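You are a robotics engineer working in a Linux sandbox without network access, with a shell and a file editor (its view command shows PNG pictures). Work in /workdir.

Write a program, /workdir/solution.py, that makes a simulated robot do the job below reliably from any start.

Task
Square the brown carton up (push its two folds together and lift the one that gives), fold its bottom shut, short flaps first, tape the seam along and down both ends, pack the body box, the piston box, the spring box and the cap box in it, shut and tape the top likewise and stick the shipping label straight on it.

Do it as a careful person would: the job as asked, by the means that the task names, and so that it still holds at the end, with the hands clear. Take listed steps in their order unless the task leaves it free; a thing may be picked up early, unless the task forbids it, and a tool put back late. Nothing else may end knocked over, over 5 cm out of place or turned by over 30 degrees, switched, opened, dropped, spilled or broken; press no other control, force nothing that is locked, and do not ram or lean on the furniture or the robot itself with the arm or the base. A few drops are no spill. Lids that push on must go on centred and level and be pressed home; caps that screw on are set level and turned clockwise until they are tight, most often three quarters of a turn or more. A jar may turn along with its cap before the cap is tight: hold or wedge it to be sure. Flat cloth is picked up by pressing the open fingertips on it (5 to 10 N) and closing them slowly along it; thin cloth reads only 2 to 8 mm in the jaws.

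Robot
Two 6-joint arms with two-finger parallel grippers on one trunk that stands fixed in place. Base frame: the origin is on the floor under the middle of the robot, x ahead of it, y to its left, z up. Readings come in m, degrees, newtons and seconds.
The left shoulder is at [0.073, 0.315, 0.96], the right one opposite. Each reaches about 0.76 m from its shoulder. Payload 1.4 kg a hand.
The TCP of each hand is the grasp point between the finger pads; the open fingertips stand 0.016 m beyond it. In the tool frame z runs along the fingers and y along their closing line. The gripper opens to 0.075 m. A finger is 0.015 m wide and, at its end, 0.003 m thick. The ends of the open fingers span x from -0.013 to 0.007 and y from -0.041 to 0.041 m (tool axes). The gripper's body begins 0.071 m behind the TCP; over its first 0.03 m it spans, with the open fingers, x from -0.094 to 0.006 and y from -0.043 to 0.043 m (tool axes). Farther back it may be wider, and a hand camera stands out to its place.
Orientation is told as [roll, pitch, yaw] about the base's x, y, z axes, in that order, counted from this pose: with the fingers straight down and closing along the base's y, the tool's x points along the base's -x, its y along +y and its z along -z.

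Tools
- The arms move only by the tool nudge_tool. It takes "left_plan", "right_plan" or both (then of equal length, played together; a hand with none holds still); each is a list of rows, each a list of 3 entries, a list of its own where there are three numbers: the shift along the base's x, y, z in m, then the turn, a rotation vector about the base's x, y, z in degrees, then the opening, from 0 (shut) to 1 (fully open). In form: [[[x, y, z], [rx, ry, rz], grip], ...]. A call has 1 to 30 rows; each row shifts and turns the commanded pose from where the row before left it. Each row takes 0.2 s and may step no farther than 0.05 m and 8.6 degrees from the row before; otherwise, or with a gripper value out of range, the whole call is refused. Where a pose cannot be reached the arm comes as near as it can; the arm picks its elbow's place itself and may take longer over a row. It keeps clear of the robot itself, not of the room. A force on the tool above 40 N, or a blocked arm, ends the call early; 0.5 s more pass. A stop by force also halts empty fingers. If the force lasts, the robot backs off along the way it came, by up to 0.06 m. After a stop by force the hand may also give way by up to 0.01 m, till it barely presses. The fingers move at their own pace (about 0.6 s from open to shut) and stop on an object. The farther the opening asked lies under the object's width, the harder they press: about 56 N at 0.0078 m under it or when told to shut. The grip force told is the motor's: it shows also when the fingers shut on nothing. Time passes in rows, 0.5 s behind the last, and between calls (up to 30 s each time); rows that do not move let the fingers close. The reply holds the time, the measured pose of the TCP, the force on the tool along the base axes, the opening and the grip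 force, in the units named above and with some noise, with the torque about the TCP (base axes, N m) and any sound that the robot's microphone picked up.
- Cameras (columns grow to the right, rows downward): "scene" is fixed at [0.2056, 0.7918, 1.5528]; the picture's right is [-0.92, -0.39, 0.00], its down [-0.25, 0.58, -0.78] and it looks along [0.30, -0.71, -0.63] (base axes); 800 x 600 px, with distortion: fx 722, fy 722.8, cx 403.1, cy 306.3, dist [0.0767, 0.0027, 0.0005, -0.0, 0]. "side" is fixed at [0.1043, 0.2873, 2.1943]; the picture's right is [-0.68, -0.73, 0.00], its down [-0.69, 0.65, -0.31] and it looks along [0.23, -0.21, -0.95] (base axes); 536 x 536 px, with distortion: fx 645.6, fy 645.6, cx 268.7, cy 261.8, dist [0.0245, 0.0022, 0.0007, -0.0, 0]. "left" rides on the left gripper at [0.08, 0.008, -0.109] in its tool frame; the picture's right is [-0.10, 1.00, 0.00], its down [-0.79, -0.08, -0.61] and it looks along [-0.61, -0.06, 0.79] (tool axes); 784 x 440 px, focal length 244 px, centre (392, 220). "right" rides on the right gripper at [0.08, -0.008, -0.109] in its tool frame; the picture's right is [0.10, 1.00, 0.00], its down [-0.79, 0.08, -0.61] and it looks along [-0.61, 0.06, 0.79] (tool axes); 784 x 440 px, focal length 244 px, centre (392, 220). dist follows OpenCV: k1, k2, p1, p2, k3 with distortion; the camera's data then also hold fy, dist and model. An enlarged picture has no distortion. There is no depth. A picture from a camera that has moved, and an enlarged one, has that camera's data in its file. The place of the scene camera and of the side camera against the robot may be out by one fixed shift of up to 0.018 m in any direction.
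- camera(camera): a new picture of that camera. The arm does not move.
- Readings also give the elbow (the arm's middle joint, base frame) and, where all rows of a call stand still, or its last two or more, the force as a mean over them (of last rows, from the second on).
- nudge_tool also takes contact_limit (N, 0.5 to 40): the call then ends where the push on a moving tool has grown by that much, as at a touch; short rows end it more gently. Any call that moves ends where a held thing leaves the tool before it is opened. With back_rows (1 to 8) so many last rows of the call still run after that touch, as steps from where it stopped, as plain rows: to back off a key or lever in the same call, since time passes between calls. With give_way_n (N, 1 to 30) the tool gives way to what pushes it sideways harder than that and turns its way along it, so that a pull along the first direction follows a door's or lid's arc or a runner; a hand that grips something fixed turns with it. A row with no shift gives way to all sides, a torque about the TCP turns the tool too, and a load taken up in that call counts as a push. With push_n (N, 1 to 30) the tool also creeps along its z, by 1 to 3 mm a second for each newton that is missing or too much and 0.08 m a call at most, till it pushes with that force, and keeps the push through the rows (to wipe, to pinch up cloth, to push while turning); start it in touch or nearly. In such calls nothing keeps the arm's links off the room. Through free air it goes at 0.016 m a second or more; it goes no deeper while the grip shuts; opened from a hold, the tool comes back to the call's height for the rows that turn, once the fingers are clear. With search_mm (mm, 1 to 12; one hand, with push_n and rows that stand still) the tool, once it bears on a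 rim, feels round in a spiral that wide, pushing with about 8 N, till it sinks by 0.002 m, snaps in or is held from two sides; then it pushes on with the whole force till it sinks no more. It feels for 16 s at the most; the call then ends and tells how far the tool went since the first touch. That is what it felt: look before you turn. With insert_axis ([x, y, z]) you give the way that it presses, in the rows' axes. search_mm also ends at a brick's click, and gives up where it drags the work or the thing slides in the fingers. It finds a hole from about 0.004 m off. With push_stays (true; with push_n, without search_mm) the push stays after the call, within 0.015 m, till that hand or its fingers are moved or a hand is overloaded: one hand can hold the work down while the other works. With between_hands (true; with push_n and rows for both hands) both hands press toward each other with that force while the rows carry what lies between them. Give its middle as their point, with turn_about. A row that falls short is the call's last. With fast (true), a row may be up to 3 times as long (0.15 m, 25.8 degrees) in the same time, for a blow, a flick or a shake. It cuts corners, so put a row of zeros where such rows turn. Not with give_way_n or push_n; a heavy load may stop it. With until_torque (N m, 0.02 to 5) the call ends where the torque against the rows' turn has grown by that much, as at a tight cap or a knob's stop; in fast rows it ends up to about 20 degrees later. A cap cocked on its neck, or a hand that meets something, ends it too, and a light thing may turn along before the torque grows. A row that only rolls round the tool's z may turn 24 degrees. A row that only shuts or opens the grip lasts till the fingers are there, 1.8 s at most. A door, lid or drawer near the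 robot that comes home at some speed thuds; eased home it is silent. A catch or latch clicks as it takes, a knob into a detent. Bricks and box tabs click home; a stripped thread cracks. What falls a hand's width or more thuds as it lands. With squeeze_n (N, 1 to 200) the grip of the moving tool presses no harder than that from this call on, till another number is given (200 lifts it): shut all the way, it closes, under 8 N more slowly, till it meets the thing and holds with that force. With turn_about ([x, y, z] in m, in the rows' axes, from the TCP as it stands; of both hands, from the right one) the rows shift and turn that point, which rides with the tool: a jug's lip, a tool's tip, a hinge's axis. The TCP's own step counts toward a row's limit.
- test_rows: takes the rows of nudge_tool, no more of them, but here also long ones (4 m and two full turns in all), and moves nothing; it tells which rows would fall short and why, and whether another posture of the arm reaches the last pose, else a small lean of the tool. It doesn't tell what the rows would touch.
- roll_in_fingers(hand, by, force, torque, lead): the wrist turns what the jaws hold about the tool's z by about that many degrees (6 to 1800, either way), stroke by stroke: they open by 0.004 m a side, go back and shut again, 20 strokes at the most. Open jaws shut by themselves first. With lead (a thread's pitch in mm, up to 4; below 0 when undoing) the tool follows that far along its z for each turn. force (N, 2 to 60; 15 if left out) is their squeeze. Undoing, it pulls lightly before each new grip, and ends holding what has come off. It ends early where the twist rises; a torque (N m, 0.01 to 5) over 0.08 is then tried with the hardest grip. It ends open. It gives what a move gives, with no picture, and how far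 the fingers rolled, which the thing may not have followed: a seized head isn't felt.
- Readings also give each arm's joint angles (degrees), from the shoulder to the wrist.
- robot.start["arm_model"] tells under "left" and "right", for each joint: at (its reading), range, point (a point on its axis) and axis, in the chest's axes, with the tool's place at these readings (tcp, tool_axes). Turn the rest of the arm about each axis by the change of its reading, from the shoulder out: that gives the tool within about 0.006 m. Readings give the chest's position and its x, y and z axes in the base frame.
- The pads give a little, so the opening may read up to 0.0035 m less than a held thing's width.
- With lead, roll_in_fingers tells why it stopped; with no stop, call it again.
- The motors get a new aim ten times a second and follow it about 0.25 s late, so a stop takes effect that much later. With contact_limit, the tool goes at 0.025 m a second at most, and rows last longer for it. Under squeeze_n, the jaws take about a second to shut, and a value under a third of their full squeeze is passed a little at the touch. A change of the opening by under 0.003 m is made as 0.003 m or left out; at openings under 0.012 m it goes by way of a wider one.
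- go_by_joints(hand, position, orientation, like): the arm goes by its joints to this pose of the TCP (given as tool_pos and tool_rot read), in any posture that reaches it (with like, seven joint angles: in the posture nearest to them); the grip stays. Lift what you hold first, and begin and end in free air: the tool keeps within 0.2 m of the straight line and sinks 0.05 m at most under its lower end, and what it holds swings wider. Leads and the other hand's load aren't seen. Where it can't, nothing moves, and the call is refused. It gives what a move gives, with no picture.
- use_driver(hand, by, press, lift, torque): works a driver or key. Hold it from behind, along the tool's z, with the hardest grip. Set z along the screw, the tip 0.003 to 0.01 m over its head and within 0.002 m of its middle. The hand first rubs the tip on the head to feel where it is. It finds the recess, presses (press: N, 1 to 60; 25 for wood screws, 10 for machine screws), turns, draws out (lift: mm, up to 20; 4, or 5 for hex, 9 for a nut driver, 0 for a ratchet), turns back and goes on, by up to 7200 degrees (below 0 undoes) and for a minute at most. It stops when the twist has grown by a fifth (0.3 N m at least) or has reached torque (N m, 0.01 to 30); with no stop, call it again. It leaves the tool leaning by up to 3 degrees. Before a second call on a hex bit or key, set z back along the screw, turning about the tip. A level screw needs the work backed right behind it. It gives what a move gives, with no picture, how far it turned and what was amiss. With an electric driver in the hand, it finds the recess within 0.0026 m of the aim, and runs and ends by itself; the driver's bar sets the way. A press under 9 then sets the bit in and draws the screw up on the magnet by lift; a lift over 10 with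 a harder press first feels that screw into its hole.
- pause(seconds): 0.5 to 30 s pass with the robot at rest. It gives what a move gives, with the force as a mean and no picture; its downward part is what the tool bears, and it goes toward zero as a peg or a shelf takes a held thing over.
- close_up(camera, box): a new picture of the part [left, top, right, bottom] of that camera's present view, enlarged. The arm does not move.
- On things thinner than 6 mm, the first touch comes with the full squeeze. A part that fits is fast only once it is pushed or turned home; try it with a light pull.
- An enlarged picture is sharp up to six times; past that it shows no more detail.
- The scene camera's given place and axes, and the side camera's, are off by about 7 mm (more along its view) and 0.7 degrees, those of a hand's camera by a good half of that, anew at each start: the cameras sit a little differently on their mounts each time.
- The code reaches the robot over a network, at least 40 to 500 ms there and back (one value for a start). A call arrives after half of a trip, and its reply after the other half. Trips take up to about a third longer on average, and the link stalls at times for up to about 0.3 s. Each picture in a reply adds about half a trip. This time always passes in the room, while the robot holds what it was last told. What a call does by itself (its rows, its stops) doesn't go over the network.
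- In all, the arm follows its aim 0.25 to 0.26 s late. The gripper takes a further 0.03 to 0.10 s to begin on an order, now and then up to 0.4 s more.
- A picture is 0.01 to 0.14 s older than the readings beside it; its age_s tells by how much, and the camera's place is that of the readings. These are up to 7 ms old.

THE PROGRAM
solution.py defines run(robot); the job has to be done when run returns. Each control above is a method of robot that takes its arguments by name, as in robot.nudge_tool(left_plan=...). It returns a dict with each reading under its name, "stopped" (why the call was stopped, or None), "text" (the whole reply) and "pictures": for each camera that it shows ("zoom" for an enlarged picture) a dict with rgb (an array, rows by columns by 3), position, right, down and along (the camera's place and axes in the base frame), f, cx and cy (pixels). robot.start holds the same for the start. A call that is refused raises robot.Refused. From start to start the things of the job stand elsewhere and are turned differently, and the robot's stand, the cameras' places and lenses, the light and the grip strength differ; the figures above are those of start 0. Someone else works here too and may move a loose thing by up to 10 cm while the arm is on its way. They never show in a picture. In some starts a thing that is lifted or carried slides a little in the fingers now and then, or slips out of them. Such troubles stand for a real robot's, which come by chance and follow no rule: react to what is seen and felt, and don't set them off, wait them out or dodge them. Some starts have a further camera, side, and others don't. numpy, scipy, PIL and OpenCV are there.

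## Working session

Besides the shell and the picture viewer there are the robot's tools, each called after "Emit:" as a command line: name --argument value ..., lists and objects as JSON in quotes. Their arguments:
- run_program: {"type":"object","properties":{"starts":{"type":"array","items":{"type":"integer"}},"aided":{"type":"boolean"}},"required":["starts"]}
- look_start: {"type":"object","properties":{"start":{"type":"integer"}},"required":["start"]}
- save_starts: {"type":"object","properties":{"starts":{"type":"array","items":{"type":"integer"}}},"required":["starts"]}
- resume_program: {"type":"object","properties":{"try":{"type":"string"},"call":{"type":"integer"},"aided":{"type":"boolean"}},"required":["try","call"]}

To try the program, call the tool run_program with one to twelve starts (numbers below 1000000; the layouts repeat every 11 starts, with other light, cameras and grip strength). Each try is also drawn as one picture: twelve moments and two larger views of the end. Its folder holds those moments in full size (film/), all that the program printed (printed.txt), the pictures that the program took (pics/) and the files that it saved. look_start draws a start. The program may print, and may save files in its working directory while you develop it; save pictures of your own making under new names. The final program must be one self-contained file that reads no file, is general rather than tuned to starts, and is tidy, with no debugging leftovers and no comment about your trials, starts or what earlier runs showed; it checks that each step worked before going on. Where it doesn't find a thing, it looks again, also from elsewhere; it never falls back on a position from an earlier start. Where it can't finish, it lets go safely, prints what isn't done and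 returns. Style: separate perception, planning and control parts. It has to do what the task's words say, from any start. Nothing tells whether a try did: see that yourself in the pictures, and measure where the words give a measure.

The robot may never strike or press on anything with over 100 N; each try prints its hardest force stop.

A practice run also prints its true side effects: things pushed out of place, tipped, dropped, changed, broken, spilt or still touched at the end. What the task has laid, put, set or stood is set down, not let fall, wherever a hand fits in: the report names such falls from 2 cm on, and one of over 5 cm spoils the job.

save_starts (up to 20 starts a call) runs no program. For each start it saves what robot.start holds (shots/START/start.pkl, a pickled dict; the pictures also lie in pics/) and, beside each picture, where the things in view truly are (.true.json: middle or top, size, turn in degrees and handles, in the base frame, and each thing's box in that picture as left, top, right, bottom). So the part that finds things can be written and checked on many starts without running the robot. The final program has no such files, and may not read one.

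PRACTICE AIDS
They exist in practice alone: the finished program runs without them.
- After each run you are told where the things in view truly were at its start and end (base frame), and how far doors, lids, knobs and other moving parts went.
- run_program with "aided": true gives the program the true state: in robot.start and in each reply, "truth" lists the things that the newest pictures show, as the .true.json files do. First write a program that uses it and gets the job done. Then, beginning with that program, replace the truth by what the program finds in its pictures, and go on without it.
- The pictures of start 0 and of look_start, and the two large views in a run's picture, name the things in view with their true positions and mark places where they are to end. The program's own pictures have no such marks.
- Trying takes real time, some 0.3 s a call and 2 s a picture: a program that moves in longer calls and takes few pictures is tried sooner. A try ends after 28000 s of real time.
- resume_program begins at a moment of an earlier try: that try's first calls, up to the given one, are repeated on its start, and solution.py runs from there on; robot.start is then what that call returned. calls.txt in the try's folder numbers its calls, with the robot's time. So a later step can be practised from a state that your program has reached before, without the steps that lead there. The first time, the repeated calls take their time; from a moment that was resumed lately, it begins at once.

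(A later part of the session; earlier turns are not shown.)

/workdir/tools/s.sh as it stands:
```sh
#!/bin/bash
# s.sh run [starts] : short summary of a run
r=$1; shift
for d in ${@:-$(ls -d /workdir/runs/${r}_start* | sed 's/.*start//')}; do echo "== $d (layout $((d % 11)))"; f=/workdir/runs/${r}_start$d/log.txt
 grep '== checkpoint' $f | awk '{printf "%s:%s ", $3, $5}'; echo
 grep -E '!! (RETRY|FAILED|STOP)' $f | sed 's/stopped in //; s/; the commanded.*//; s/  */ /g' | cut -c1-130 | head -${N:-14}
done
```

```bash
cd /workdir; ls runs | tail -5; tail -5 solution.py
```

```text
070_start35
070_start36
070_start39
070_start42
070_start43
    spy = lambda arms: None
    Eyes.on_feeder, Eyes.laid_label = (lambda E: False), (lambda E, p: p)
    Eyes.patch = lambda *a: np.ones((4, 4), bool)
def run(robot):
    job(robot)
```

Emit:
run_program --starts '[33,34,35,36,37,38,39,40,41,42,43]' --aided true

```text
start 33: the program ran to its end; ended at 961 s after 489 calls; force stops 0; side effects: tape gun is still touched; picture: runs/071_start33/film.png
truly, at the start (base frame, m): brown carton middle [0.534, 0.087, 0.742], turned -106.0 degrees; body box middle [0.487, 0.387, 0.762], turned -88.0 degrees; brown carton inside top [0.494, 0.098, 0.818], turned -106.0 degrees; piston box middle [0.487, 0.299, 0.762], turned -93.0 degrees; spring box middle [0.609, 0.387, 0.762], turned -91.0 degrees; cap box middle [0.609, 0.299, 0.762], turned -87.0 degrees; shipping label middle [0.503, -0.382, 0.815], turned -115.0 degrees; brown carton back bottom flap middle [0.41, -0.034, 0.751], turned to 0.0 degrees (shut 90.0, open 0.0); brown carton back wall middle [0.494, -0.057, 0.751], turned to 178.0 degrees (shut 90.0, open 0.0); brown carton front bottom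 flap middle [0.451, 0.11, 0.742], turned to 0.0 degrees (shut 90.0, open 0.0); brown carton left bottom flap middle [0.463, 0.138, 0.748], turned to 0.0 degrees (shut 90.0, open 0.0); brown carton left wall middle [0.542, 0.116, 0.748], turned to 2.0 degrees (shut 90.0, open 0.0); brown carton back top flap middle [0.577, -0.081, 0.751], turned to 0.0 degrees (shut 90.0, open 0.0); grey goods tray middle [0.548, 0.343, 0.745], turned -90.0 degrees; brown carton front top flap middle [0.617, 0.063, 0.742], turned to 0.0 degrees (shut 90.0, open 0.0); brown carton left top flap middle [0.622, 0.093, 0.748], turned to 0.0 degrees (shut 90.0, open 0.0)
truly, at the end (base frame, m): brown carton middle [0.507, -0.043, 0.864], turned -13.0 degrees; body box middle [0.487, 0.387, 0.762], turned -88.0 degrees; brown carton inside top [0.525, 0.031, 0.906], turned -13.0 degrees; piston box middle [0.487, 0.299, 0.762], turned -93.0 degrees; spring box middle [0.609, 0.387, 0.762], turned -91.0 degrees; cap box middle [0.609, 0.299, 0.762], turned -87.0 degrees; shipping label middle [0.503, -0.382, 0.815], turned -115.0 degrees; brown carton back bottom flap middle [0.534, 0.069, 0.912], turned to 90.1 degrees (shut 90.0, open 0.0); brown carton back wall middle [0.543, 0.106, 0.864], turned to 90.0 degrees (shut 90.0, open 0.0); red tape gun middle [0.334, 0.051, 0.956], turned -24.0 degrees; brown carton left bottom flap middle [0.458, 0.047, 0.908], turned to 89.9 degrees (shut 90.0, open 0.0); brown carton right bottom flap middle [0.592, 0.016, 0.908], turned to 89.9 degrees (shut 90.0, open 0.0); brown carton front bottom flap middle [0.516, -0.006, 0.912], turned to 90.2 degrees (shut 90.0, open 0.0); brown carton left wall middle [0.421, 0.056, 0.864], turned to 90.0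 degrees (shut 90.0, open 0.0); brown carton right wall middle [0.629, 0.007, 0.864], turned to 90.0 degrees (shut 90.0, open 0.0); brown carton back top flap middle [0.543, 0.106, 0.778], turned to 0.4 degrees (shut 90.0, open 0.0)
truly, parts that move: brown carton back bottom flap turns from 90 (shut) to 0 (open) degrees: 0 at the start, -7 to 90.3 on the way, 90.1 at the end; brown carton back wall turns from 90 (shut) to 0 (open) degrees: 178 at the start, 48.7 to 178 on the way, 90 at the end; brown carton front bottom flap turns from 90 (shut) to 0 (open) degrees: 0 at the start, -3.6 to 90.3 on the way, 90.2 at the end; brown carton left bottom flap turns from 90 (shut) to 0 (open) degrees: 0 at the start, 0 to 140.7 on the way, 89.9 at the end; brown carton left wall turns from 90 (shut) to 0 (open) degrees: 2 at the start, 2 to 131.3 on the way, 90 at the end; brown carton back top flap turns from 90 (shut) to 0 (open) degrees: 0 at the start, 0 to 3.3 on the way, 0.4 at the end; brown carton front top flap turns from 90 (shut) to 0 (open) degrees: 0 at the start, -0.9 to 2 on the way, 0.9 at the end; brown carton left top flap turns from 90 (shut) to 0 (open) degrees: 0 at the start, 0 to 0 on the way, -0 at the end
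Trying again: an arm was stopped
Trying again: an arm was stopped on its way
Trying again: an arm was stopped

start 34: the program ran to its end; ended at 1576 s after 992 calls; force stops 0; side effects: none; picture: runs/071_start34/film.png
truly, at the start (base frame, m): brown carton middle [0.421, 0.009, 0.742], turned -69.0 degrees; body box middle [0.393, 0.293, 0.762], turned -88.0 degrees; brown carton inside top [0.382, -0.007, 0.818], turned -69.0 degrees; piston box middle [0.393, 0.205, 0.762], turned -93.0 degrees; spring box middle [0.515, 0.292, 0.762], turned -91.0 degrees; cap box middle [0.515, 0.204, 0.762], turned -87.0 degrees; shipping label middle [0.381, -0.491, 0.815], turned -101.0 degrees; brown carton front bottom flap middle [0.341, -0.023, 0.742], turned to 0.0 degrees (shut 90.0, open 0.0); brown carton left bottom flap middle [0.333, 0.006, 0.748], turned to 0.0 degrees (shut 90.0, open 0.0); brown carton back bottom flap middle [0.396, -0.163, 0.751], turned to 0.0 degrees (shut 90.0, open 0.0); grey goods tray middle [0.454, 0.248, 0.745], turned -90.0 degrees; brown carton left wall middle [0.41, 0.037, 0.748], turned to 2.0 degrees (shut 90.0, open 0.0); brown carton back wall middle [0.476, -0.131, 0.751], turned to 178.0 degrees (shut 90.0, open 0.0); brown carton left top flap middle [0.487, 0.067, 0.748], turned to 0.0 degrees (shut 90.0, open 0.0); brown carton front top flap middle [0.501, 0.04, 0.742], turned to 0.0 degrees (shut 90.0, open 0.0); brown carton back top flap middle [0.556, -0.099, 0.751], turned to 0.0 degrees (shut 90.0, open 0.0)
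truly, at the end (base frame, m): brown carton middle [0.506, 0.077, 0.79], turned 13.0 degrees; cap box middle [0.561, 0.047, 0.764], turned -69.0 degrees; shipping label middle [0.529, -0.028, 0.84], turned -78.0 degrees; label feeder middle [0.407, -0.496, 0.777], turned -101.0 degrees; red tape gun middle [0.48, -0.302, 0.769], turned -2.0 degrees; grey goods tray middle [0.454, 0.248, 0.745], turned -90.0 degrees; brown carton left top flap middle [0.457, -0.013, 0.834], turned to 89.8 degrees (shut 90.0, open 0.0); brown carton front top flap middle [0.515, 0.04, 0.838], turned to 90.1 degrees (shut 90.0, open 0.0); brown carton left wall middle [0.419, -0.021, 0.79], turned to 89.7 degrees (shut 90.0, open 0.0); brown carton back top flap middle [0.533, -0.035, 0.838], turned to 90.0 degrees (shut 90.0, open 0.0); brown carton back wall middle [0.541, -0.072, 0.79], turned to 90.3 degrees (shut 90.0, open 0.0); orange t-shirt middle [0.652, 0.491, 0.78], its own corners (two of the hem, then the upper outer ends) [[0.696, 0.432, 0.745], [0.648, 0.468, 0.745], [0.658, 0.59, 0.745], [0.735, 0.453, 0.745]], the middle of its top edge [0.645, 0.516, 0.801], 17% lying open
truly, parts that move: brown carton front bottom flap turns from 90 (shut) to 0 (open) degrees: 0 at the start, -2.5 to 90.3 on the way, 90 at the end; brown carton left bottom flap turns from 90 (shut) to 0 (open) degrees: 0 at the start, 0 to 142.5 on the way, 89.7 at the end; brown carton back bottom flap turns from 90 (shut) to 0 (open) degrees: 0 at the start, -6.6 to 90.3 on the way, 90 at the end; brown carton left wall turns from 90 (shut) to 0 (open) degrees: 2 at the start, 2 to 135 on the way, 89.7 at the end; brown carton back wall turns from 90 (shut) to 0 (open) degrees: 178 at the start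, 45 to 178 on the way, 90.3 at the end; brown carton left top flap turns from 90 (shut) to 0 (open) degrees: 0 at the start, -5 to 131.5 on the way, 89.8 at the end; brown carton front top flap turns from 90 (shut) to 0 (open) degrees: 0 at the start, -0.8 to 90.3 on the way, 90.1 at the end; brown carton back top flap turns from 90 (shut) to 0 (open) degrees: 0 at the start, -1.8 to 90.3 on the way, 90 at the end
Trying again: the tape does not hold

start 35: the program ran to its end; ended at 1334 s after 897 calls; force stops 0; side effects: none; picture: runs/071_start35/film.png
truly, at the start (base frame, m): brown carton middle [0.398, 0.115, 0.742], turned -84.0 degrees; body box middle [0.329, 0.384, 0.762], turned -89.0 degrees; brown carton inside top [0.356, 0.111, 0.818], turned -84.0 degrees; piston box middle [0.328, 0.296, 0.762], turned -94.0 degrees; spring box middle [0.451, 0.382, 0.762], turned -92.0 degrees; cap box middle [0.45, 0.294, 0.762], turned -88.0 degrees; shipping label middle [0.331, -0.387, 0.815], turned -80.0 degrees; brown carton back bottom flap middle [0.328, -0.043, 0.751], turned to 0.0 degrees (shut 90.0, open 0.0); brown carton back wall middle [0.414, -0.034, 0.751], turned to 178.0 degrees (shut 90.0, open 0.0); brown carton front bottom flap middle [0.312, 0.106, 0.742], turned to 0.0 degrees (shut 90.0, open 0.0); brown carton left bottom flap middle [0.313, 0.137, 0.748], turned to 0.0 degrees (shut 90.0, open 0.0); grey goods tray middle [0.39, 0.339, 0.745], turned -91.0 degrees; brown carton left wall middle [0.395, 0.145, 0.748], turned to 2.0 degrees (shut 90.0, open 0.0); brown carton back top flap middle [0.499, -0.024, 0.751], turned to 0.0 degrees (shut 90.0, open 0.0); red tape gun middle [0.423, -0.217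, 0.769], turned 1.0 degrees; brown carton front top flap middle [0.484, 0.125, 0.742], turned to 0.0 degrees (shut 90.0, open 0.0)
truly, at the end (base frame, m): brown carton middle [0.434, 0.091, 0.79], turned 18.0 degrees; cap box middle [0.491, 0.06, 0.764], turned 118.0 degrees; shipping label middle [0.467, -0.016, 0.84], turned -72.0 degrees; label feeder middle [0.357, -0.382, 0.777], turned -80.0 degrees; grey goods tray middle [0.39, 0.339, 0.745], turned -91.0 degrees; red tape gun middle [0.42, -0.219, 0.769], turned 1.0 degrees; brown carton front top flap middle [0.446, 0.055, 0.838], turned to 90.2 degrees (shut 90.0, open 0.0); blue t-shirt middle [0.602, -0.469, 0.78], its own corners (two of the hem, then the upper outer ends) [[0.647, -0.528, 0.745], [0.598, -0.492, 0.745], [0.609, -0.37, 0.745], [0.685, -0.507, 0.745]], the middle of its top edge [0.595, -0.444, 0.801], 17% lying open; brown carton left top flap middle [0.392, -0.003, 0.834], turned to 89.8 degrees (shut 90.0, open 0.0); shirt basket middle [0.6, -0.465, 0.765], turned -90.0 degrees; brown carton left wall middle [0.356, -0.015, 0.79], turned to 89.8 degrees (shut 90.0, open 0.0); brown carton back top flap middle [0.47, -0.018, 0.838], turned to 89.9 degrees (shut 90.0, open 0.0); brown carton back wall middle [0.482, -0.055, 0.79], turned to 90.2 degrees (shut 90.0, open 0.0); brown carton right top flap middle [0.523, 0.04, 0.834], turned to 89.8 degrees (shut 90.0, open 0.0)
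truly, parts that move: brown carton back bottom flap turns from 90 (shut) to 0 (open) degrees: 0 at the start, -7.4 to 90.3 on the way, 90 at the end; brown carton back wall turns from 90 (shut) to 0 (open) degrees: 178 at the start, 45 to 178 on the way, 90.2 at the end; brown carton front bottom flap turns from 90 (shut) to 0 (open) degrees: 0 at the start, -2.1 to 90.3 on the way, 90 at the end; brown carton left bottom flap turns from 90 (shut) to 0 (open) degrees: 0 at the start, 0 to 143.6 on the way, 89.7 at the end; brown carton left wall turns from 90 (shut) to 0 (open) degrees: 2 at the start, 2 to 92.1 on the way, 89.8 at the end; brown carton back top flap turns from 90 (shut) to 0 (open) degrees: 0 at the start, -1.7 to 90.3 on the way, 89.9 at the end; brown carton front top flap turns from 90 (shut) to 0 (open) degrees: 0 at the start, -0.4 to 90.3 on the way, 90.2 at the end; brown carton left top flap turns from 90 (shut) to 0 (open) degrees: 0 at the start, -5.2 to 133.1 on the way, 89.8 at the end

start 36: the program ran to its end; ended at 1005 s after 555 calls; force stops 0; side effects: none; picture: runs/071_start36/film.png
truly, at the start (base frame, m): brown carton middle [0.42, 0.167, 0.742], turned -78.0 degrees; body box middle [0.387, 0.437, 0.762], turned -88.0 degrees; brown carton inside top [0.379, 0.158, 0.818], turned -78.0 degrees; piston box middle [0.387, 0.349, 0.762], turned -93.0 degrees; spring box middle [0.509, 0.437, 0.762], turned -91.0 degrees; cap box middle [0.509, 0.349, 0.762], turned -87.0 degrees; shipping label middle [0.422, -0.337, 0.815], turned -97.0 degrees; brown carton back bottom flap middle [0.367, 0.002, 0.751], turned to 0.0 degrees (shut 90.0, open 0.0); brown carton front bottom flap middle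 [0.336, 0.149, 0.742], turned to 0.0 degrees (shut 90.0, open 0.0); brown carton left bottom flap middle [0.333, 0.179, 0.748], turned to 0.0 degrees (shut 90.0, open 0.0); brown carton back wall middle [0.451, 0.02, 0.751], turned to 178.0 degrees (shut 90.0, open 0.0); brown carton left wall middle [0.414, 0.196, 0.748], turned to 2.0 degrees (shut 90.0, open 0.0); brown carton back top flap middle [0.536, 0.038, 0.751], turned to 0.0 degrees (shut 90.0, open 0.0); red tape gun middle [0.461, -0.164, 0.769], turned -3.0 degrees; brown carton front top flap middle [0.504, 0.185, 0.742], turned to 0.0 degrees (shut 90.0, open 0.0); brown carton left top flap middle [0.494, 0.213, 0.748], turned to 0.0 degrees (shut 90.0, open 0.0)
truly, at the end (base frame, m): brown carton middle [0.357, 0.075, 0.79], turned 76.0 degrees; body box middle [0.402, 0.438, 0.78], turned -4.0 degrees; piston box middle [0.4, 0.374, 0.762], turned -97.0 degrees; spring box middle [0.509, 0.437, 0.762], turned -91.0 degrees; cap box middle [0.509, 0.349, 0.762], turned -87.0 degrees; shipping label middle [0.422, -0.337, 0.815], turned -97.0 degrees; label feeder middle [0.448, -0.34, 0.777], turned -97.0 degrees; red tape gun middle [0.342, -0.212, 0.769], turned -180.0 degrees; brown carton right top flap middle [0.457, 0.16, 0.873], turned to 1.3 degrees (shut 90.0, open 0.0); grey goods tray middle [0.448, 0.393, 0.745], turned -90.0 degrees; brown carton front top flap middle [0.357, 0.075, 0.876], turned to -0.1 degrees (shut 90.0, open 0.0); brown carton right wall middle [0.458, 0.161, 0.79], turned to 89.3 degrees (shut 90.0, open 0.0); brown carton left top flap middle [0.406, -0.047, 0.873], turned to -1.3 degrees (shut 90.0, open 0.0); brown carton right bottom flap middle [0.449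, 0.124, 0.746], turned to 89.8 degrees (shut 90.0, open 0.0); brown carton left wall middle [0.407, -0.047, 0.79], turned to 89.3 degrees (shut 90.0, open 0.0); brown carton back top flap middle [0.506, 0.04, 0.877], turned to 1.1 degrees (shut 90.0, open 0.0)
truly, parts that move: brown carton back bottom flap turns from 90 (shut) to 0 (open) degrees: 0 at the start, -8 to 90.3 on the way, 89.8 at the end; brown carton front bottom flap turns from 90 (shut) to 0 (open) degrees: 0 at the start, -2.3 to 90.3 on the way, 90.1 at the end; brown carton left bottom flap turns from 90 (shut) to 0 (open) degrees: 0 at the start, 0 to 142.5 on the way, 89.8 at the end; brown carton back wall turns from 90 (shut) to 0 (open) degrees: 178 at the start, 47.8 to 178 on the way, 90.7 at the end; brown carton left wall turns from 90 (shut) to 0 (open) degrees: 2 at the start, 2 to 132.2 on the way, 89.3 at the end; brown carton back top flap turns from 90 (shut) to 0 (open) degrees: 0 at the start, 0 to 4.1 on the way, 1.1 at the end; brown carton front top flap turns from 90 (shut) to 0 (open) degrees: 0 at the start, -1.8 to 2.6 on the way, -0.1 at the end; brown carton left top flap turns from 90 (shut) to 0 (open) degrees: 0 at the start, -5.1 to 0 on the way, -1.3 at the end
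Trying again: the body box is not to be seen
Trying again: the body box is not to be seen
Trying again: the body box is not to be seen

start 37: the program ran to its end; ended at 1952 s after 1025 calls; force stops 0; side effects: none; picture: runs/071_start37/film.png
truly, at the start (base frame, m): brown carton middle [0.458, 0.032, 0.742], turned 19.0 degrees; body box middle [0.388, 0.326, 0.762], turned -83.0 degrees; brown carton inside top [0.471, -0.008, 0.819], turned 19.0 degrees; piston box middle [0.396, 0.239, 0.762], turned -88.0 degrees; spring box middle [0.51, 0.336, 0.762], turned -86.0 degrees; cap box middle [0.517, 0.249, 0.762], turned -82.0 degrees; shipping label middle [0.424, -0.428, 0.815], turned -103.0 degrees; brown carton left wall middle [0.429, 0.022, 0.749], turned to 2.0 degrees (shut 90.0, open 0.0); brown carton left bottom flap middle [0.456, -0.056, 0.748], turned to 0.0 degrees (shut 90.0, open 0.0); brown carton left top flap middle [0.402, 0.1, 0.749], turned to 0.0 degrees (shut 90.0, open 0.0); brown carton front bottom flap middle [0.486, -0.05, 0.742], turned to 0.3 degrees (shut 90.0, open 0.0); grey goods tray middle [0.453, 0.288, 0.745], turned -85.0 degrees; brown carton front top flap middle [0.429, 0.114, 0.743], turned to 0.0 degrees (shut 90.0, open 0.0); red tape gun middle [0.472, -0.261, 0.769], turned 6.0 degrees; brown carton back top flap middle [0.571, 0.162, 0.752], turned to -0.4 degrees (shut 90.0, open 0.0); brown carton right top flap middle [0.601, 0.168, 0.745], turned to -0.0 degrees (shut 90.0, open 0.0)
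truly, at the end (base frame, m): brown carton middle [0.532, -0.071, 0.79], turned 177.0 degrees; shipping label middle [0.541, 0.034, 0.84], turned -93.0 degrees; label feeder middle [0.449, -0.433, 0.777], turned -103.0 degrees; grey goods tray middle [0.453, 0.288, 0.745], turned -85.0 degrees; red tape gun middle [0.471, -0.268, 0.769], turned 6.0 degrees; brown carton right top flap middle [0.467, 0.01, 0.834], turned to 89.8 degrees (shut 90.0, open 0.0); brown carton back wall middle [0.539, 0.083, 0.79], turned to 90.3 degrees (shut 90.0, open 0.0); brown carton back top flap middle [0.537, 0.045, 0.838], turned to 89.9 degrees (shut 90.0, open 0.0); brown carton right wall middle [0.429, 0.012, 0.79], turned to 89.7 degrees (shut 90.0, open 0.0); brown carton front top flap middle [0.534, -0.032, 0.838], turned to 90.1 degrees (shut 90.0, open 0.0); blue t-shirt middle [0.652, -0.519, 0.78], its own corners (two of the hem, then the upper outer ends) [[0.697, -0.578, 0.745], [0.648, -0.542, 0.745], [0.659, -0.42, 0.745], [0.735, -0.557, 0.745]], the middle of its top edge [0.645, -0.494, 0.801], 17% lying open
truly, parts that move: brown carton left wall turns from 90 (shut) to 0 (open) degrees: 2 at the start, 2 to 92.2 on the way, 89.7 at the end; brown carton left bottom flap turns from 90 (shut) to 0 (open) degrees: 0 at the start, -0.1 to 140.9 on the way, 89.7 at the end; brown carton left top flap turns from 90 (shut) to 0 (open) degrees: 0 at the start, -4.9 to 133.1 on the way, 89.8 at the end; brown carton front bottom flap turns from 90 (shut) to 0 (open) degrees: 0.3 at the start, -2.2 to 90.3 on the way, 89.9 at the end; brown carton front top flap turns from 90 (shut) to 0 (open) degrees: 0 at the start, -0.6 to 90.3 on the way, 90.1 at the end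; brown carton back top flap turns from 90 (shut) to 0 (open) degrees: -0.4 at the start, -1.5 to 90.3 on the way, 89.9 at the end; brown carton right top flap turns from 90 (shut) to 0 (open) degrees: -0 at the start, -0 to 133.1 on the way, 89.8 at the end; brown carton back wall turns from 90 (shut) to 0 (open) degrees: 178 at the start, 45 to 178 on the way, 90.3 at the end
Trying again: an arm was stopped
Trying again: an arm was stopped

start 38: the program ran to its end; ended at 1946 s after 971 calls; force stops 0; side effects: none; picture: runs/071_start38/film.png
truly, at the start (base frame, m): brown carton middle [0.545, 0.173, 0.742], turned -88.0 degrees; body box middle [0.437, 0.437, 0.762], turned -88.0 degrees; brown carton inside top [0.503, 0.172, 0.818], turned -88.0 degrees; piston box middle [0.437, 0.349, 0.762], turned -93.0 degrees; spring box middle [0.559, 0.437, 0.762], turned -91.0 degrees; cap box middle [0.559, 0.349, 0.762], turned -87.0 degrees; shipping label middle [0.433, -0.351, 0.815], turned -106.0 degrees; brown carton back bottom flap middle [0.464, 0.021, 0.751], turned to 0.0 degrees (shut 90.0, open 0.0); brown carton right bottom flap middle [0.468, -0.009, 0.744], turned to -0.0 degrees (shut 90.0, open 0.0); brown carton front bottom flap middle [0.459, 0.171, 0.742], turned to 0.0 degrees (shut 90.0, open 0.0); brown carton left bottom flap middle [0.462, 0.201, 0.748], turned to 0.0 degrees (shut 90.0, open 0.0); brown carton back wall middle [0.55, 0.023, 0.751], turned to 178.0 degrees (shut 90.0, open 0.0); brown carton left wall middle [0.544, 0.203, 0.748], turned to 2.0 degrees (shut 90.0, open 0.0); red tape gun middle [0.538, -0.175, 0.769], turned -2.0 degrees; brown carton back top flap middle [0.636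, 0.026, 0.751], turned to 0.0 degrees (shut 90.0, open 0.0); grey goods tray middle [0.498, 0.393, 0.745], turned -90.0 degrees
truly, at the end (base frame, m): brown carton middle [0.582, -0.047, 0.79], turned -175.0 degrees; shipping label middle [0.572, 0.063, 0.84], turned -85.0 degrees; label feeder middle [0.458, -0.358, 0.777], turned -106.0 degrees; grey goods tray middle [0.498, 0.393, 0.745], turned -90.0 degrees; red tape gun middle [0.534, -0.175, 0.769], turned -1.0 degrees; brown carton back wall middle [0.567, 0.106, 0.79], turned to 90.7 degrees (shut 90.0, open 0.0); brown carton right top flap middle [0.506, 0.024, 0.834], turned to 89.7 degrees (shut 90.0, open 0.0); brown carton back top flap middle [0.57, 0.068, 0.838], turned to 90.0 degrees (shut 90.0, open 0.0); brown carton right wall middle [0.468, 0.02, 0.79], turned to 89.3 degrees (shut 90.0, open 0.0)
truly, parts that move: brown carton back bottom flap turns from 90 (shut) to 0 (open) degrees: 0 at the start, -8.2 to 90.3 on the way, 89.9 at the end; brown carton right bottom flap turns from 90 (shut) to 0 (open) degrees: -0 at the start, -0 to 144 on the way, 89.7 at the end; brown carton front bottom flap turns from 90 (shut) to 0 (open) degrees: 0 at the start, -2.3 to 90.3 on the way, 89.9 at the end; brown carton left bottom flap turns from 90 (shut) to 0 (open) degrees: 0 at the start, 0 to 147.1 on the way, 89.7 at the end; brown carton back wall turns from 90 (shut) to 0 (open) degrees: 178 at the start, 45.8 to 178 on the way, 90.7 at the end; brown carton left wall turns from 90 (shut) to 0 (open) degrees: 2 at the start, 2 to 134.2 on the way, 89.3 at the end; brown carton back top flap turns from 90 (shut) to 0 (open) degrees: 0 at the start, -2.8 to 90.3 on the way, 90 at the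 end; brown carton left top flap turns from 90 (shut) to 0 (open) degrees: 0 at the start, -5.1 to 133.1 on the way, 89.7 at the end

start 39: the program ran to its end; ended at 1668 s after 886 calls; force stops 0; side effects: none; picture: runs/071_start39/film.png
truly, at the start (base frame, m): brown carton middle [0.403, 0.165, 0.742], turned -90.0 degrees; body box middle [0.337, 0.437, 0.762], turned -88.0 degrees; brown carton inside top [0.361, 0.165, 0.818], turned -90.0 degrees; piston box middle [0.337, 0.349, 0.762], turned -93.0 degrees; spring box middle [0.459, 0.437, 0.762], turned -91.0 degrees; cap box middle [0.459, 0.349, 0.762], turned -87.0 degrees; shipping label middle [0.377, -0.33, 0.815], turned -90.0 degrees; brown carton back bottom flap middle [0.317, 0.015, 0.751], turned to 0.0 degrees (shut 90.0, open 0.0); brown carton right bottom flap middle [0.321, -0.015, 0.744], turned to -0.0 degrees (shut 90.0, open 0.0); grey goods tray middle [0.398, 0.393, 0.745], turned -90.0 degrees; brown carton back wall middle [0.403, 0.015, 0.751], turned to 178.0 degrees (shut 90.0, open 0.0); brown carton front bottom flap middle [0.317, 0.165, 0.742], turned to 0.0 degrees (shut 90.0, open 0.0); brown carton right wall middle [0.403, -0.015, 0.744], turned to 2.0 degrees (shut 90.0, open 0.0); brown carton left bottom flap middle [0.321, 0.195, 0.748], turned to 0.0 degrees (shut 90.0, open 0.0); brown carton left wall middle [0.403, 0.195, 0.748], turned to 2.0 degrees (shut 90.0, open 0.0); brown carton back top flap middle [0.49, 0.015, 0.751], turned to 0.0 degrees (shut 90.0, open 0.0)
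truly, at the end (base frame, m): brown carton middle [0.453, -0.06, 0.79], turned 171.0 degrees; piston box middle [0.511, -0.031, 0.764], turned 73.0 degrees; shipping label middle [0.455, -0.015, 0.84], turned -100.0 degrees; label feeder middle [0.403, -0.33, 0.777], turned -90.0 degrees; grey goods tray middle [0.398, 0.393, 0.745], turned -90.0 degrees; red tape gun middle [0.44, -0.187, 0.769], turned -1.0 degrees; brown carton right top flap middle [0.397, 0.027, 0.834], turned to 89.8 degrees (shut 90.0, open 0.0); brown carton back top flap middle [0.471, 0.054, 0.838], turned to 89.9 degrees (shut 90.0, open 0.0); brown carton back wall middle [0.477, 0.092, 0.79], turned to 90.4 degrees (shut 90.0, open 0.0); blue t-shirt middle [0.602, -0.419, 0.78], its own corners (two of the hem, then the upper outer ends) [[0.646, -0.478, 0.745], [0.598, -0.442, 0.745], [0.609, -0.32, 0.745], [0.685, -0.458, 0.745]], the middle of its top edge [0.595, -0.394, 0.801], 17% lying open; brown carton right wall middle [0.36, 0.033, 0.79], turned to 89.6 degrees (shut 90.0, open 0.0); shirt basket middle [0.6, -0.415, 0.765], turned -90.0 degrees; brown carton front top flap middle [0.459, -0.022, 0.838], turned to 90.1 degrees (shut 90.0, open 0.0)
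truly, parts that move: brown carton back bottom flap turns from 90 (shut) to 0 (open) degrees: 0 at the start, -6.5 to 90.3 on the way, 90 at the end; brown carton right bottom flap turns from 90 (shut) to 0 (open) degrees: -0 at the start, -0 to 139.8 on the way, 89.7 at the end; brown carton back wall turns from 90 (shut) to 0 (open) degrees: 178 at the start, 45 to 178 on the way, 90.4 at the end; brown carton front bottom flap turns from 90 (shut) to 0 (open) degrees: 0 at the start, -2.3 to 90.3 on the way, 90 at the end; brown carton right wall turns from 90 (shut) to 0 (open) degrees: 2 at the start, 2 to 135 on the way, 89.6 at the end; brown carton left bottom flap turns from 90 (shut) to 0 (open) degrees: 0 at the start, 0 to 143.3 on the way, 89.7 at the end; brown carton left wall turns from 90 (shut) to 0 (open) degrees: 2 at the start, 2 to 92.1 on the way, 89.6 at the end; brown carton back top flap turns from 90 (shut) to 0 (open) degrees: 0 at the start, -1.7 to 90.3 on the way, 89.9 at the end

start 40: the program ran to its end; ended at 1556 s after 898 calls; force stops 0; side effects: none; picture: runs/071_start40/film.png
truly, at the start (base frame, m): brown carton middle [0.422, 0.057, 0.742], turned -72.0 degrees; body box middle [0.387, 0.341, 0.762], turned -89.0 degrees; brown carton inside top [0.382, 0.043, 0.818], turned -72.0 degrees; piston box middle [0.385, 0.253, 0.762], turned -94.0 degrees; spring box middle [0.509, 0.339, 0.762], turned -92.0 degrees; cap box middle [0.507, 0.251, 0.762], turned -88.0 degrees; shipping label middle [0.429, -0.471, 0.815], turned -83.0 degrees; grey goods tray middle [0.447, 0.296, 0.745], turned -91.0 degrees; brown carton left wall middle [0.413, 0.085, 0.748], turned to 2.0 degrees (shut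 90.0, open 0.0); brown carton left bottom flap middle [0.335, 0.059, 0.748], turned to 0.0 degrees (shut 90.0, open 0.0); label feeder middle [0.455, -0.467, 0.777], turned -83.0 degrees; brown carton left top flap middle [0.491, 0.111, 0.748], turned to 0.0 degrees (shut 90.0, open 0.0); brown carton front bottom flap middle [0.34, 0.03, 0.742], turned to 0.0 degrees (shut 90.0, open 0.0); brown carton front top flap middle [0.504, 0.084, 0.742], turned to 0.0 degrees (shut 90.0, open 0.0); red tape gun middle [0.457, -0.293, 0.769], turned -1.0 degrees; brown carton right bottom flap middle [0.4, -0.14, 0.744], turned to -0.0 degrees (shut 90.0, open 0.0)
truly, at the end (base frame, m): brown carton middle [0.537, -0.047, 0.79], turned -167.0 degrees; cap box middle [0.482, -0.005, 0.764], turned 110.0 degrees; shipping label middle [0.528, -0.008, 0.84], turned -77.0 degrees; label feeder middle [0.455, -0.467, 0.777], turned -83.0 degrees; grey goods tray middle [0.447, 0.296, 0.745], turned -91.0 degrees; red tape gun middle [0.456, -0.298, 0.769], turned -1.0 degrees; brown carton back wall middle [0.502, 0.103, 0.79], turned to 90.3 degrees (shut 90.0, open 0.0); brown carton back top flap middle [0.511, 0.066, 0.838], turned to 89.8 degrees (shut 90.0, open 0.0); brown carton right top flap middle [0.453, 0.013, 0.834], turned to 89.8 degrees (shut 90.0, open 0.0); brown carton right wall middle [0.416, 0.004, 0.79], turned to 89.7 degrees (shut 90.0, open 0.0)
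truly, parts that move: brown carton left wall turns from 90 (shut) to 0 (open) degrees: 2 at the start, 2 to 135 on the way, 89.7 at the end; brown carton left bottom flap turns from 90 (shut) to 0 (open) degrees: 0 at the start, 0 to 142.6 on the way, 89.7 at the end; brown carton left top flap turns from 90 (shut) to 0 (open) degrees: 0 at the start, -5.1 to 133.1 on the way, 89.8 at the end; brown carton front bottom flap turns from 90 (shut) to 0 (open) degrees: 0 at the start, -2.3 to 90.3 on the way, 89.9 at the end; brown carton front top flap turns from 90 (shut) to 0 (open) degrees: 0 at the start, -1.1 to 90.3 on the way, 90.1 at the end; brown carton right bottom flap turns from 90 (shut) to 0 (open) degrees: -0 at the start, -0 to 142.9 on the way, 89.7 at the end; brown carton back bottom flap turns from 90 (shut) to 0 (open) degrees: 0 at the start, -6.8 to 90.3 on the way, 89.9 at the end; brown carton back wall turns from 90 (shut) to 0 (open) degrees: 178 at the start, 45 to 178 on the way, 90.3 at the end

start 41: the program ran to its end; ended at 916 s after 516 calls; force stops 0; side effects: tape gun is still touched; picture: runs/071_start41/film.png
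truly, at the start (base frame, m): brown carton middle [0.455, 0.102, 0.742], turned -72.0 degrees; body box middle [0.437, 0.387, 0.762], turned -88.0 degrees; brown carton inside top [0.415, 0.089, 0.818], turned -72.0 degrees; piston box middle [0.437, 0.299, 0.762], turned -93.0 degrees; spring box middle [0.559, 0.387, 0.762], turned -91.0 degrees; cap box middle [0.559, 0.299, 0.762], turned -87.0 degrees; shipping label middle [0.434, -0.424, 0.815], turned -98.0 degrees; brown carton front bottom flap middle [0.373, 0.076, 0.742], turned to 0.0 degrees (shut 90.0, open 0.0); brown carton back bottom flap middle [0.418, -0.067, 0.751], turned to 0.0 degrees (shut 90.0, open 0.0); brown carton left bottom flap middle [0.368, 0.105, 0.748], turned to 0.0 degrees (shut 90.0, open 0.0); brown carton back wall middle [0.5, -0.041, 0.751], turned to 178.0 degrees (shut 90.0, open 0.0); brown carton left wall middle [0.446, 0.13, 0.748], turned to 2.0 degrees (shut 90.0, open 0.0); grey goods tray middle [0.498, 0.343, 0.745], turned -90.0 degrees; brown carton left top flap middle [0.525, 0.155, 0.748], turned to 0.0 degrees (shut 90.0, open 0.0); brown carton front top flap middle [0.538, 0.128, 0.742], turned to 0.0 degrees (shut 90.0, open 0.0); brown carton back top flap middle [0.583, -0.015, 0.751], turned to 0.0 degrees (shut 90.0, open 0.0)
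truly, at the end (base frame, m): brown carton middle [0.489, -0.06, 0.864], turned -10.0 degrees; body box middle [0.437, 0.387, 0.762], turned -88.0 degrees; brown carton inside top [0.503, 0.016, 0.906], turned -10.0 degrees; piston box middle [0.437, 0.299, 0.762], turned -93.0 degrees; spring box middle [0.559, 0.387, 0.762], turned -91.0 degrees; cap box middle [0.559, 0.299, 0.762], turned -87.0 degrees; shipping label middle [0.434, -0.424, 0.815], turned -98.0 degrees; brown carton left bottom flap middle [0.436, 0.028, 0.908], turned to 89.9 degrees (shut 90.0, open 0.0); brown carton back bottom flap middle [0.511, 0.054, 0.912], turned to 90.2 degrees (shut 90.0, open 0.0); red tape gun middle [0.311, 0.029, 0.948], turned -27.0 degrees; brown carton back wall middle [0.518, 0.091, 0.864], turned to 90.6 degrees (shut 90.0, open 0.0); brown carton left wall middle [0.399, 0.035, 0.864], turned to 89.4 degrees (shut 90.0, open 0.0); brown carton front bottom flap middle [0.496, -0.022, 0.912], turned to 90.2 degrees (shut 90.0, open 0.0); brown carton right bottom flap middle [0.571, 0.004, 0.908], turned to 89.9 degrees (shut 90.0, open 0.0); brown carton left top flap middle [0.399, 0.035, 0.782], turned to 0.1 degrees (shut 90.0, open 0.0); brown carton back top flap middle [0.518, 0.09, 0.778], turned to 1.5 degrees (shut 90.0, open 0.0)
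truly, parts that move: brown carton front bottom flap turns from 90 (shut) to 0 (open) degrees: 0 at the start, -2.4 to 90.3 on the way, 90.2 at the end; brown carton back bottom flap turns from 90 (shut) to 0 (open) degrees: 0 at the start, -6.1 to 90.3 on the way, 90.2 at the end; brown carton left bottom flap turns from 90 (shut) to 0 (open) degrees: 0 at the start, 0 to 144 on the way, 89.9 at the end; brown carton back wall turns from 90 (shut) to 0 (open) degrees: 178 at the start, 45 to 178 on the way, 90.6 at the end; brown carton left wall turns from 90 (shut) to 0 (open) degrees: 2 at the start, 2 to 135 on the way, 89.4 at the end; brown carton left top flap turns from 90 (shut) to 0 (open) degrees: 0 at the start, 0 to 0.1 on the way, 0.1 at the end; brown carton front top flap turns from 90 (shut) to 0 (open) degrees: 0 at the start, -0.2 to 1.9 on the way, 1.9 at the end; brown carton back top flap turns from 90 (shut) to 0 (open) degrees: 0 at the start, 0 to 2.8 on the way, 1.5 at the end
Trying again: an arm was stopped
Trying again: an arm was stopped
Trying again: an arm was stopped

start 42: the program ran to its end; ended at 1421 s after 980 calls; force stops 0; side effects: none; picture: runs/071_start42/film.png
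truly, at the start (base frame, m): brown carton middle [0.478, 0.003, 0.742], turned -99.0 degrees; body box middle [0.437, 0.287, 0.762], turned -88.0 degrees; brown carton inside top [0.436, 0.01, 0.818], turned -99.0 degrees; piston box middle [0.437, 0.199, 0.762], turned -93.0 degrees; spring box middle [0.559, 0.287, 0.762], turned -91.0 degrees; cap box middle [0.559, 0.199, 0.762], turned -87.0 degrees; shipping label middle [0.425, -0.48, 0.815], turned -107.0 degrees; label feeder middle [0.45, -0.487, 0.777], turned -107.0 degrees; brown carton right bottom flap middle [0.369, -0.162, 0.744], turned to -0.0 degrees (shut 90.0, open 0.0); brown carton right wall middle [0.45, -0.175, 0.744], turned to 2.0 degrees (shut 90.0, open 0.0); brown carton back bottom flap middle [0.37, -0.132, 0.751], turned to 0.0 degrees (shut 90.0, open 0.0); red tape gun middle [0.573, -0.308, 0.769], turned -2.0 degrees; brown carton back wall middle [0.455, -0.145, 0.751], turned to 178.0 degrees (shut 90.0, open 0.0); grey goods tray middle [0.498, 0.243, 0.745], turned -90.0 degrees; brown carton back top flap middle [0.54, -0.158, 0.751], turned to 0.0 degrees (shut 90.0, open 0.0); orange t-shirt middle [0.702, 0.492, 0.78], its own corners (two of the hem, then the upper outer ends) [[0.746, 0.432, 0.745], [0.698, 0.468, 0.745], [0.708, 0.59, 0.745], [0.785, 0.453, 0.745]], the middle of its top edge [0.695, 0.516, 0.801], 17% lying open
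truly, at the end (base frame, m): brown carton middle [0.576, 0.068, 0.79], turned -3.0 degrees; piston box middle [0.522, 0.029, 0.764], turned -102.0 degrees; shipping label middle [0.571, 0.017, 0.84], turned -93.0 degrees; label feeder middle [0.45, -0.487, 0.777], turned -107.0 degrees; grey goods tray middle [0.498, 0.243, 0.745], turned -90.0 degrees; red tape gun middle [0.572, -0.311, 0.769], turned -3.0 degrees
truly, parts that move: brown carton right bottom flap turns from 90 (shut) to 0 (open) degrees: -0 at the start, -0 to 139.6 on the way, 89.7 at the end; brown carton right wall turns from 90 (shut) to 0 (open) degrees: 2 at the start, 2 to 92.1 on the way, 89.9 at the end; brown carton back bottom flap turns from 90 (shut) to 0 (open) degrees: 0 at the start, -6.3 to 90.3 on the way, 89.9 at the end; brown carton back wall turns from 90 (shut) to 0 (open) degrees: 178 at the start, 45 to 178 on the way, 90.1 at the end; brown carton back top flap turns from 90 (shut) to 0 (open) degrees: 0 at the start, -2.9 to 90.3 on the way, 89.8 at the end; brown carton left bottom flap turns from 90 (shut) to 0 (open) degrees: 0 at the start, 0 to 143 on the way, 89.7 at the end; brown carton right top flap turns from 90 (shut) to 0 (open) degrees: -0 at the start, -0 to 133.1 on the way, 89.9 at the end; brown carton front bottom flap turns from 90 (shut) to 0 (open) degrees: 0 at the start, -2.2 to 90.3 on the way, 90 at the end
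Trying again: the box has slid in the fingers

start 43: the program ran to its end; ended at 1585 s after 1001 calls; force stops 0; side effects: none; picture: runs/071_start43/film.png
truly, at the start (base frame, m): brown carton middle [0.505, 0.207, 0.742], turned -66.0 degrees; body box middle [0.44, 0.49, 0.762], turned -88.0 degrees; brown carton inside top [0.466, 0.19, 0.818], turned -66.0 degrees; piston box middle [0.439, 0.402, 0.762], turned -93.0 degrees; spring box middle [0.562, 0.489, 0.762], turned -91.0 degrees; cap box middle [0.561, 0.401, 0.762], turned -87.0 degrees; shipping label middle [0.437, -0.316, 0.815], turned -106.0 degrees; brown carton back bottom flap middle [0.486, 0.035, 0.751], turned to 0.0 degrees (shut 90.0, open 0.0); brown carton front bottom flap middle [0.426, 0.172, 0.742], turned to 0.0 degrees (shut 90.0, open 0.0); brown carton left bottom flap middle [0.417, 0.201, 0.748], turned to 0.0 degrees (shut 90.0, open 0.0); brown carton right bottom flap middle [0.501, 0.009, 0.744], turned to -0.0 degrees (shut 90.0, open 0.0); brown carton back wall middle [0.565, 0.069, 0.751], turned to 178.0 degrees (shut 90.0, open 0.0); brown carton left wall middle [0.493, 0.234, 0.748], turned to 2.0 degrees (shut 90.0, open 0.0); red tape gun middle [0.576, -0.1, 0.769], turned 0.0 degrees; grey goods tray middle [0.5, 0.445, 0.745], turned -90.0 degrees; brown carton back top flap middle [0.644, 0.104, 0.751], turned to 0.0 degrees (shut 90.0, open 0.0)
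truly, at the end (base frame, m): brown carton middle [0.583, 0.023, 0.79], turned -170.0 degrees; shipping label middle [0.562, 0.131, 0.84], turned -80.0 degrees; label feeder middle [0.462, -0.323, 0.777], turned -106.0 degrees; grey goods tray middle [0.501, 0.445, 0.745], turned -90.0 degrees; brown carton right top flap middle [0.502, 0.087, 0.834], turned to 89.8 degrees (shut 90.0, open 0.0); brown carton back top flap middle [0.562, 0.137, 0.838], turned to 90.1 degrees (shut 90.0, open 0.0); brown carton back wall middle [0.556, 0.175, 0.79], turned to 90.3 degrees (shut 90.0, open 0.0); brown carton right wall middle [0.464, 0.081, 0.79], turned to 89.7 degrees (shut 90.0, open 0.0); brown carton back bottom flap middle [0.562, 0.137, 0.742], turned to 90.0 degrees (shut 90.0, open 0.0)
truly, parts that move: brown carton back bottom flap turns from 90 (shut) to 0 (open) degrees: 0 at the start, -4.5 to 90.3 on the way, 90 at the end; brown carton front bottom flap turns from 90 (shut) to 0 (open) degrees: 0 at the start, -2.3 to 90.3 on the way, 90 at the end; brown carton left bottom flap turns from 90 (shut) to 0 (open) degrees: 0 at the start, 0 to 145 on the way, 89.7 at the end; brown carton right bottom flap turns from 90 (shut) to 0 (open) degrees: -0 at the start, -0 to 143.6 on the way, 89.7 at the end; brown carton back wall turns from 90 (shut) to 0 (open) degrees: 178 at the start, 45 to 178 on the way, 90.3 at the end; brown carton left wall turns from 90 (shut) to 0 (open) degrees: 2 at the start, 2 to 135 on the way, 89.7 at the end; brown carton back top flap turns from 90 (shut) to 0 (open) degrees: 0 at the start, -1.1 to 90.3 on the way, 90.1 at the end; brown carton left top flap turns from 90 (shut) to 0 (open) degrees: 0 at the start,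 -5.2 to 133 on the way, 89.8 at the end
Trying again: an arm was stopped
```

```bash
cd /workdir; mkdir -p old/v71; cp src/*.py old/v71/; tools/s.sh 071
```

```text
== 33 (layout 0)
survey:56 gun:99 blank:116 square:160 up:179 short-1:215 turned-1:234 long-1:290 long-1:353 long-1:392 long-1:450 
 !! STOP 321 row 4 (right hand): the arm was blocked
 !! STOP 322 row 9 (right hand): the arm was blocked
!! RETRY 322 seal an arm was stopped
 !! STOP 361 row 30 (right hand): the arm was blocked
!! RETRY 361 seal an arm was stopped on its way
 !! STOP 418 row 2 (right hand): the arm was blocked
 !! STOP 419 row 7 (right hand): the arm was blocked
!! RETRY 419 seal an arm was stopped
 !! STOP 461 row 1 (right hand): the arm was blocked
 !! STOP 488 row 4 (right hand): the arm was blocked
 !! STOP 489 row 12 (right hand): the arm was blocked
!! FAILED 489 an arm was stopped
== 34 (layout 1)
survey:56 gun:100 blank:116 square:158 up:179 short-1:216 turned-1:234 long-1:290 bottom:344 over:366 placed:385 packed:610 short1:645 turned1:665 creased:688 long1:743 long1:815 top:869 shifted:887 label:945 home:991 rest:992 
!! RETRY 796 seal the tape does not hold
== 35 (layout 2)
survey:56 gun:101 blank:118 square:165 up:187 short-1:223 turned-1:240 long-1:297 bottom:349 over:371 placed:393 packed:589 short1:626 turned1:646 creased:666 long1:722 top:777 shifted:795 label:852 home:896 rest:897 
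== 36 (layout 3)
survey:56 gun:97 blank:114 square:155 up:176 short-1:213 turned-1:230 long-1:286 bottom:343 over:364 placed:388 
!! RETRY 435 pack the body box is not to be seen
!! RETRY 475 pack the body box is not to be seen
!! RETRY 515 pack the body box is not to be seen
!! FAILED 555 the body box is not to be seen
== 37 (layout 4)
survey:57 gun:99 blank:129 square:171 up:190 short-1:227 turned-1:244 long-1:300 bottom:351 over:374 placed:394 packed:645 short1:685 turned1:703 creased:723 long1:777 long1:859 top:910 shifted:928 label:983 home:1024 rest:1025 
 !! STOP 573 row 5 (left hand): the held thing left the tool
!! RETRY 573 pack an arm was stopped
 !! STOP 788 row 2 (right hand): the arm was blocked
 !! STOP 790 row 2 (right hand): the arm was blocked
 !! STOP 791 row 10 (right hand): the arm was blocked
!! RETRY 791 seal an arm was stopped
== 38 (layout 5)
survey:56 gun:99 blank:129 square:170 up:192 short-1:227 turned-1:248 long-1:305 bottom:362 over:384 placed:408 packed:661 short1:697 turned1:719 creased:741 long1:794 top:853 shifted:871 label:928 home:970 rest:971 
== 39 (layout 6)
survey:58 gun:100 blank:117 square:160 up:179 short-1:216 turned-1:234 long-1:289 bottom:340 over:361 placed:382 packed:577 short1:615 turned1:635 creased:654 long1:708 top:761 shifted:779 label:838 home:885 rest:886 
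== 40 (layout 7)
survey:57 gun:98 blank:115 square:158 up:176 short-1:212 turned-1:230 long-1:286 bottom:338 over:358 placed:378 packed:595 short1:631 turned1:650 creased:672 long1:729 top:783 shifted:801 label:857 home:897 rest:898 
== 41 (layout 8)
survey:59 gun:107 blank:136 square:176 up:195 short-1:233 turned-1:251 long-1:307 long-1:376 long-1:438 long-1:481 
 !! STOP 344 row 4 (right hand): the arm was blocked
 !! STOP 345 row 9 (right hand): the arm was blocked
!! RETRY 345 seal an arm was stopped
 !! STOP 407 row 4 (right hand): the arm was blocked
 !! STOP 408 row 9 (right hand): the arm was blocked
!! RETRY 408 seal an arm was stopped
 !! STOP 449 row 1 (right hand): the arm was blocked
 !! STOP 450 row 10 (right hand): the arm was blocked
!! RETRY 450 seal an arm was stopped
 !! STOP 515 row 4 (right hand): the arm was blocked
 !! STOP 516 row 9 (right hand): the arm was blocked
!! FAILED 516 an arm was stopped
== 42 (layout 9)
survey:57 gun:102 blank:119 square:163 up:182 short-1:221 turned-1:239 long-1:295 bottom:347 over:370 placed:393 packed:669 short1:706 turned1:727 creased:750 long1:804 top:857 shifted:875 label:932 home:979 rest:980 
!! RETRY 472 pack the box has slid in the fingers
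== 43 (layout 10)
survey:58 gun:101 blank:130 square:171 up:192 short-1:227 turned-1:247 long-1:304 bottom:356 over:377 placed:396 packed:649 short1:684 turned1:705 creased:726 long1:779 long1:834 top:885 shifted:903 label:960 home:1000 rest:1001 
 !! STOP 803 row 21 (left hand): the arm was blocked (hand on something outside)
 !! STOP 804 row 12 (left hand): the arm was blocked (hand on something outside)
!! RETRY 804 seal an arm was stopped
```

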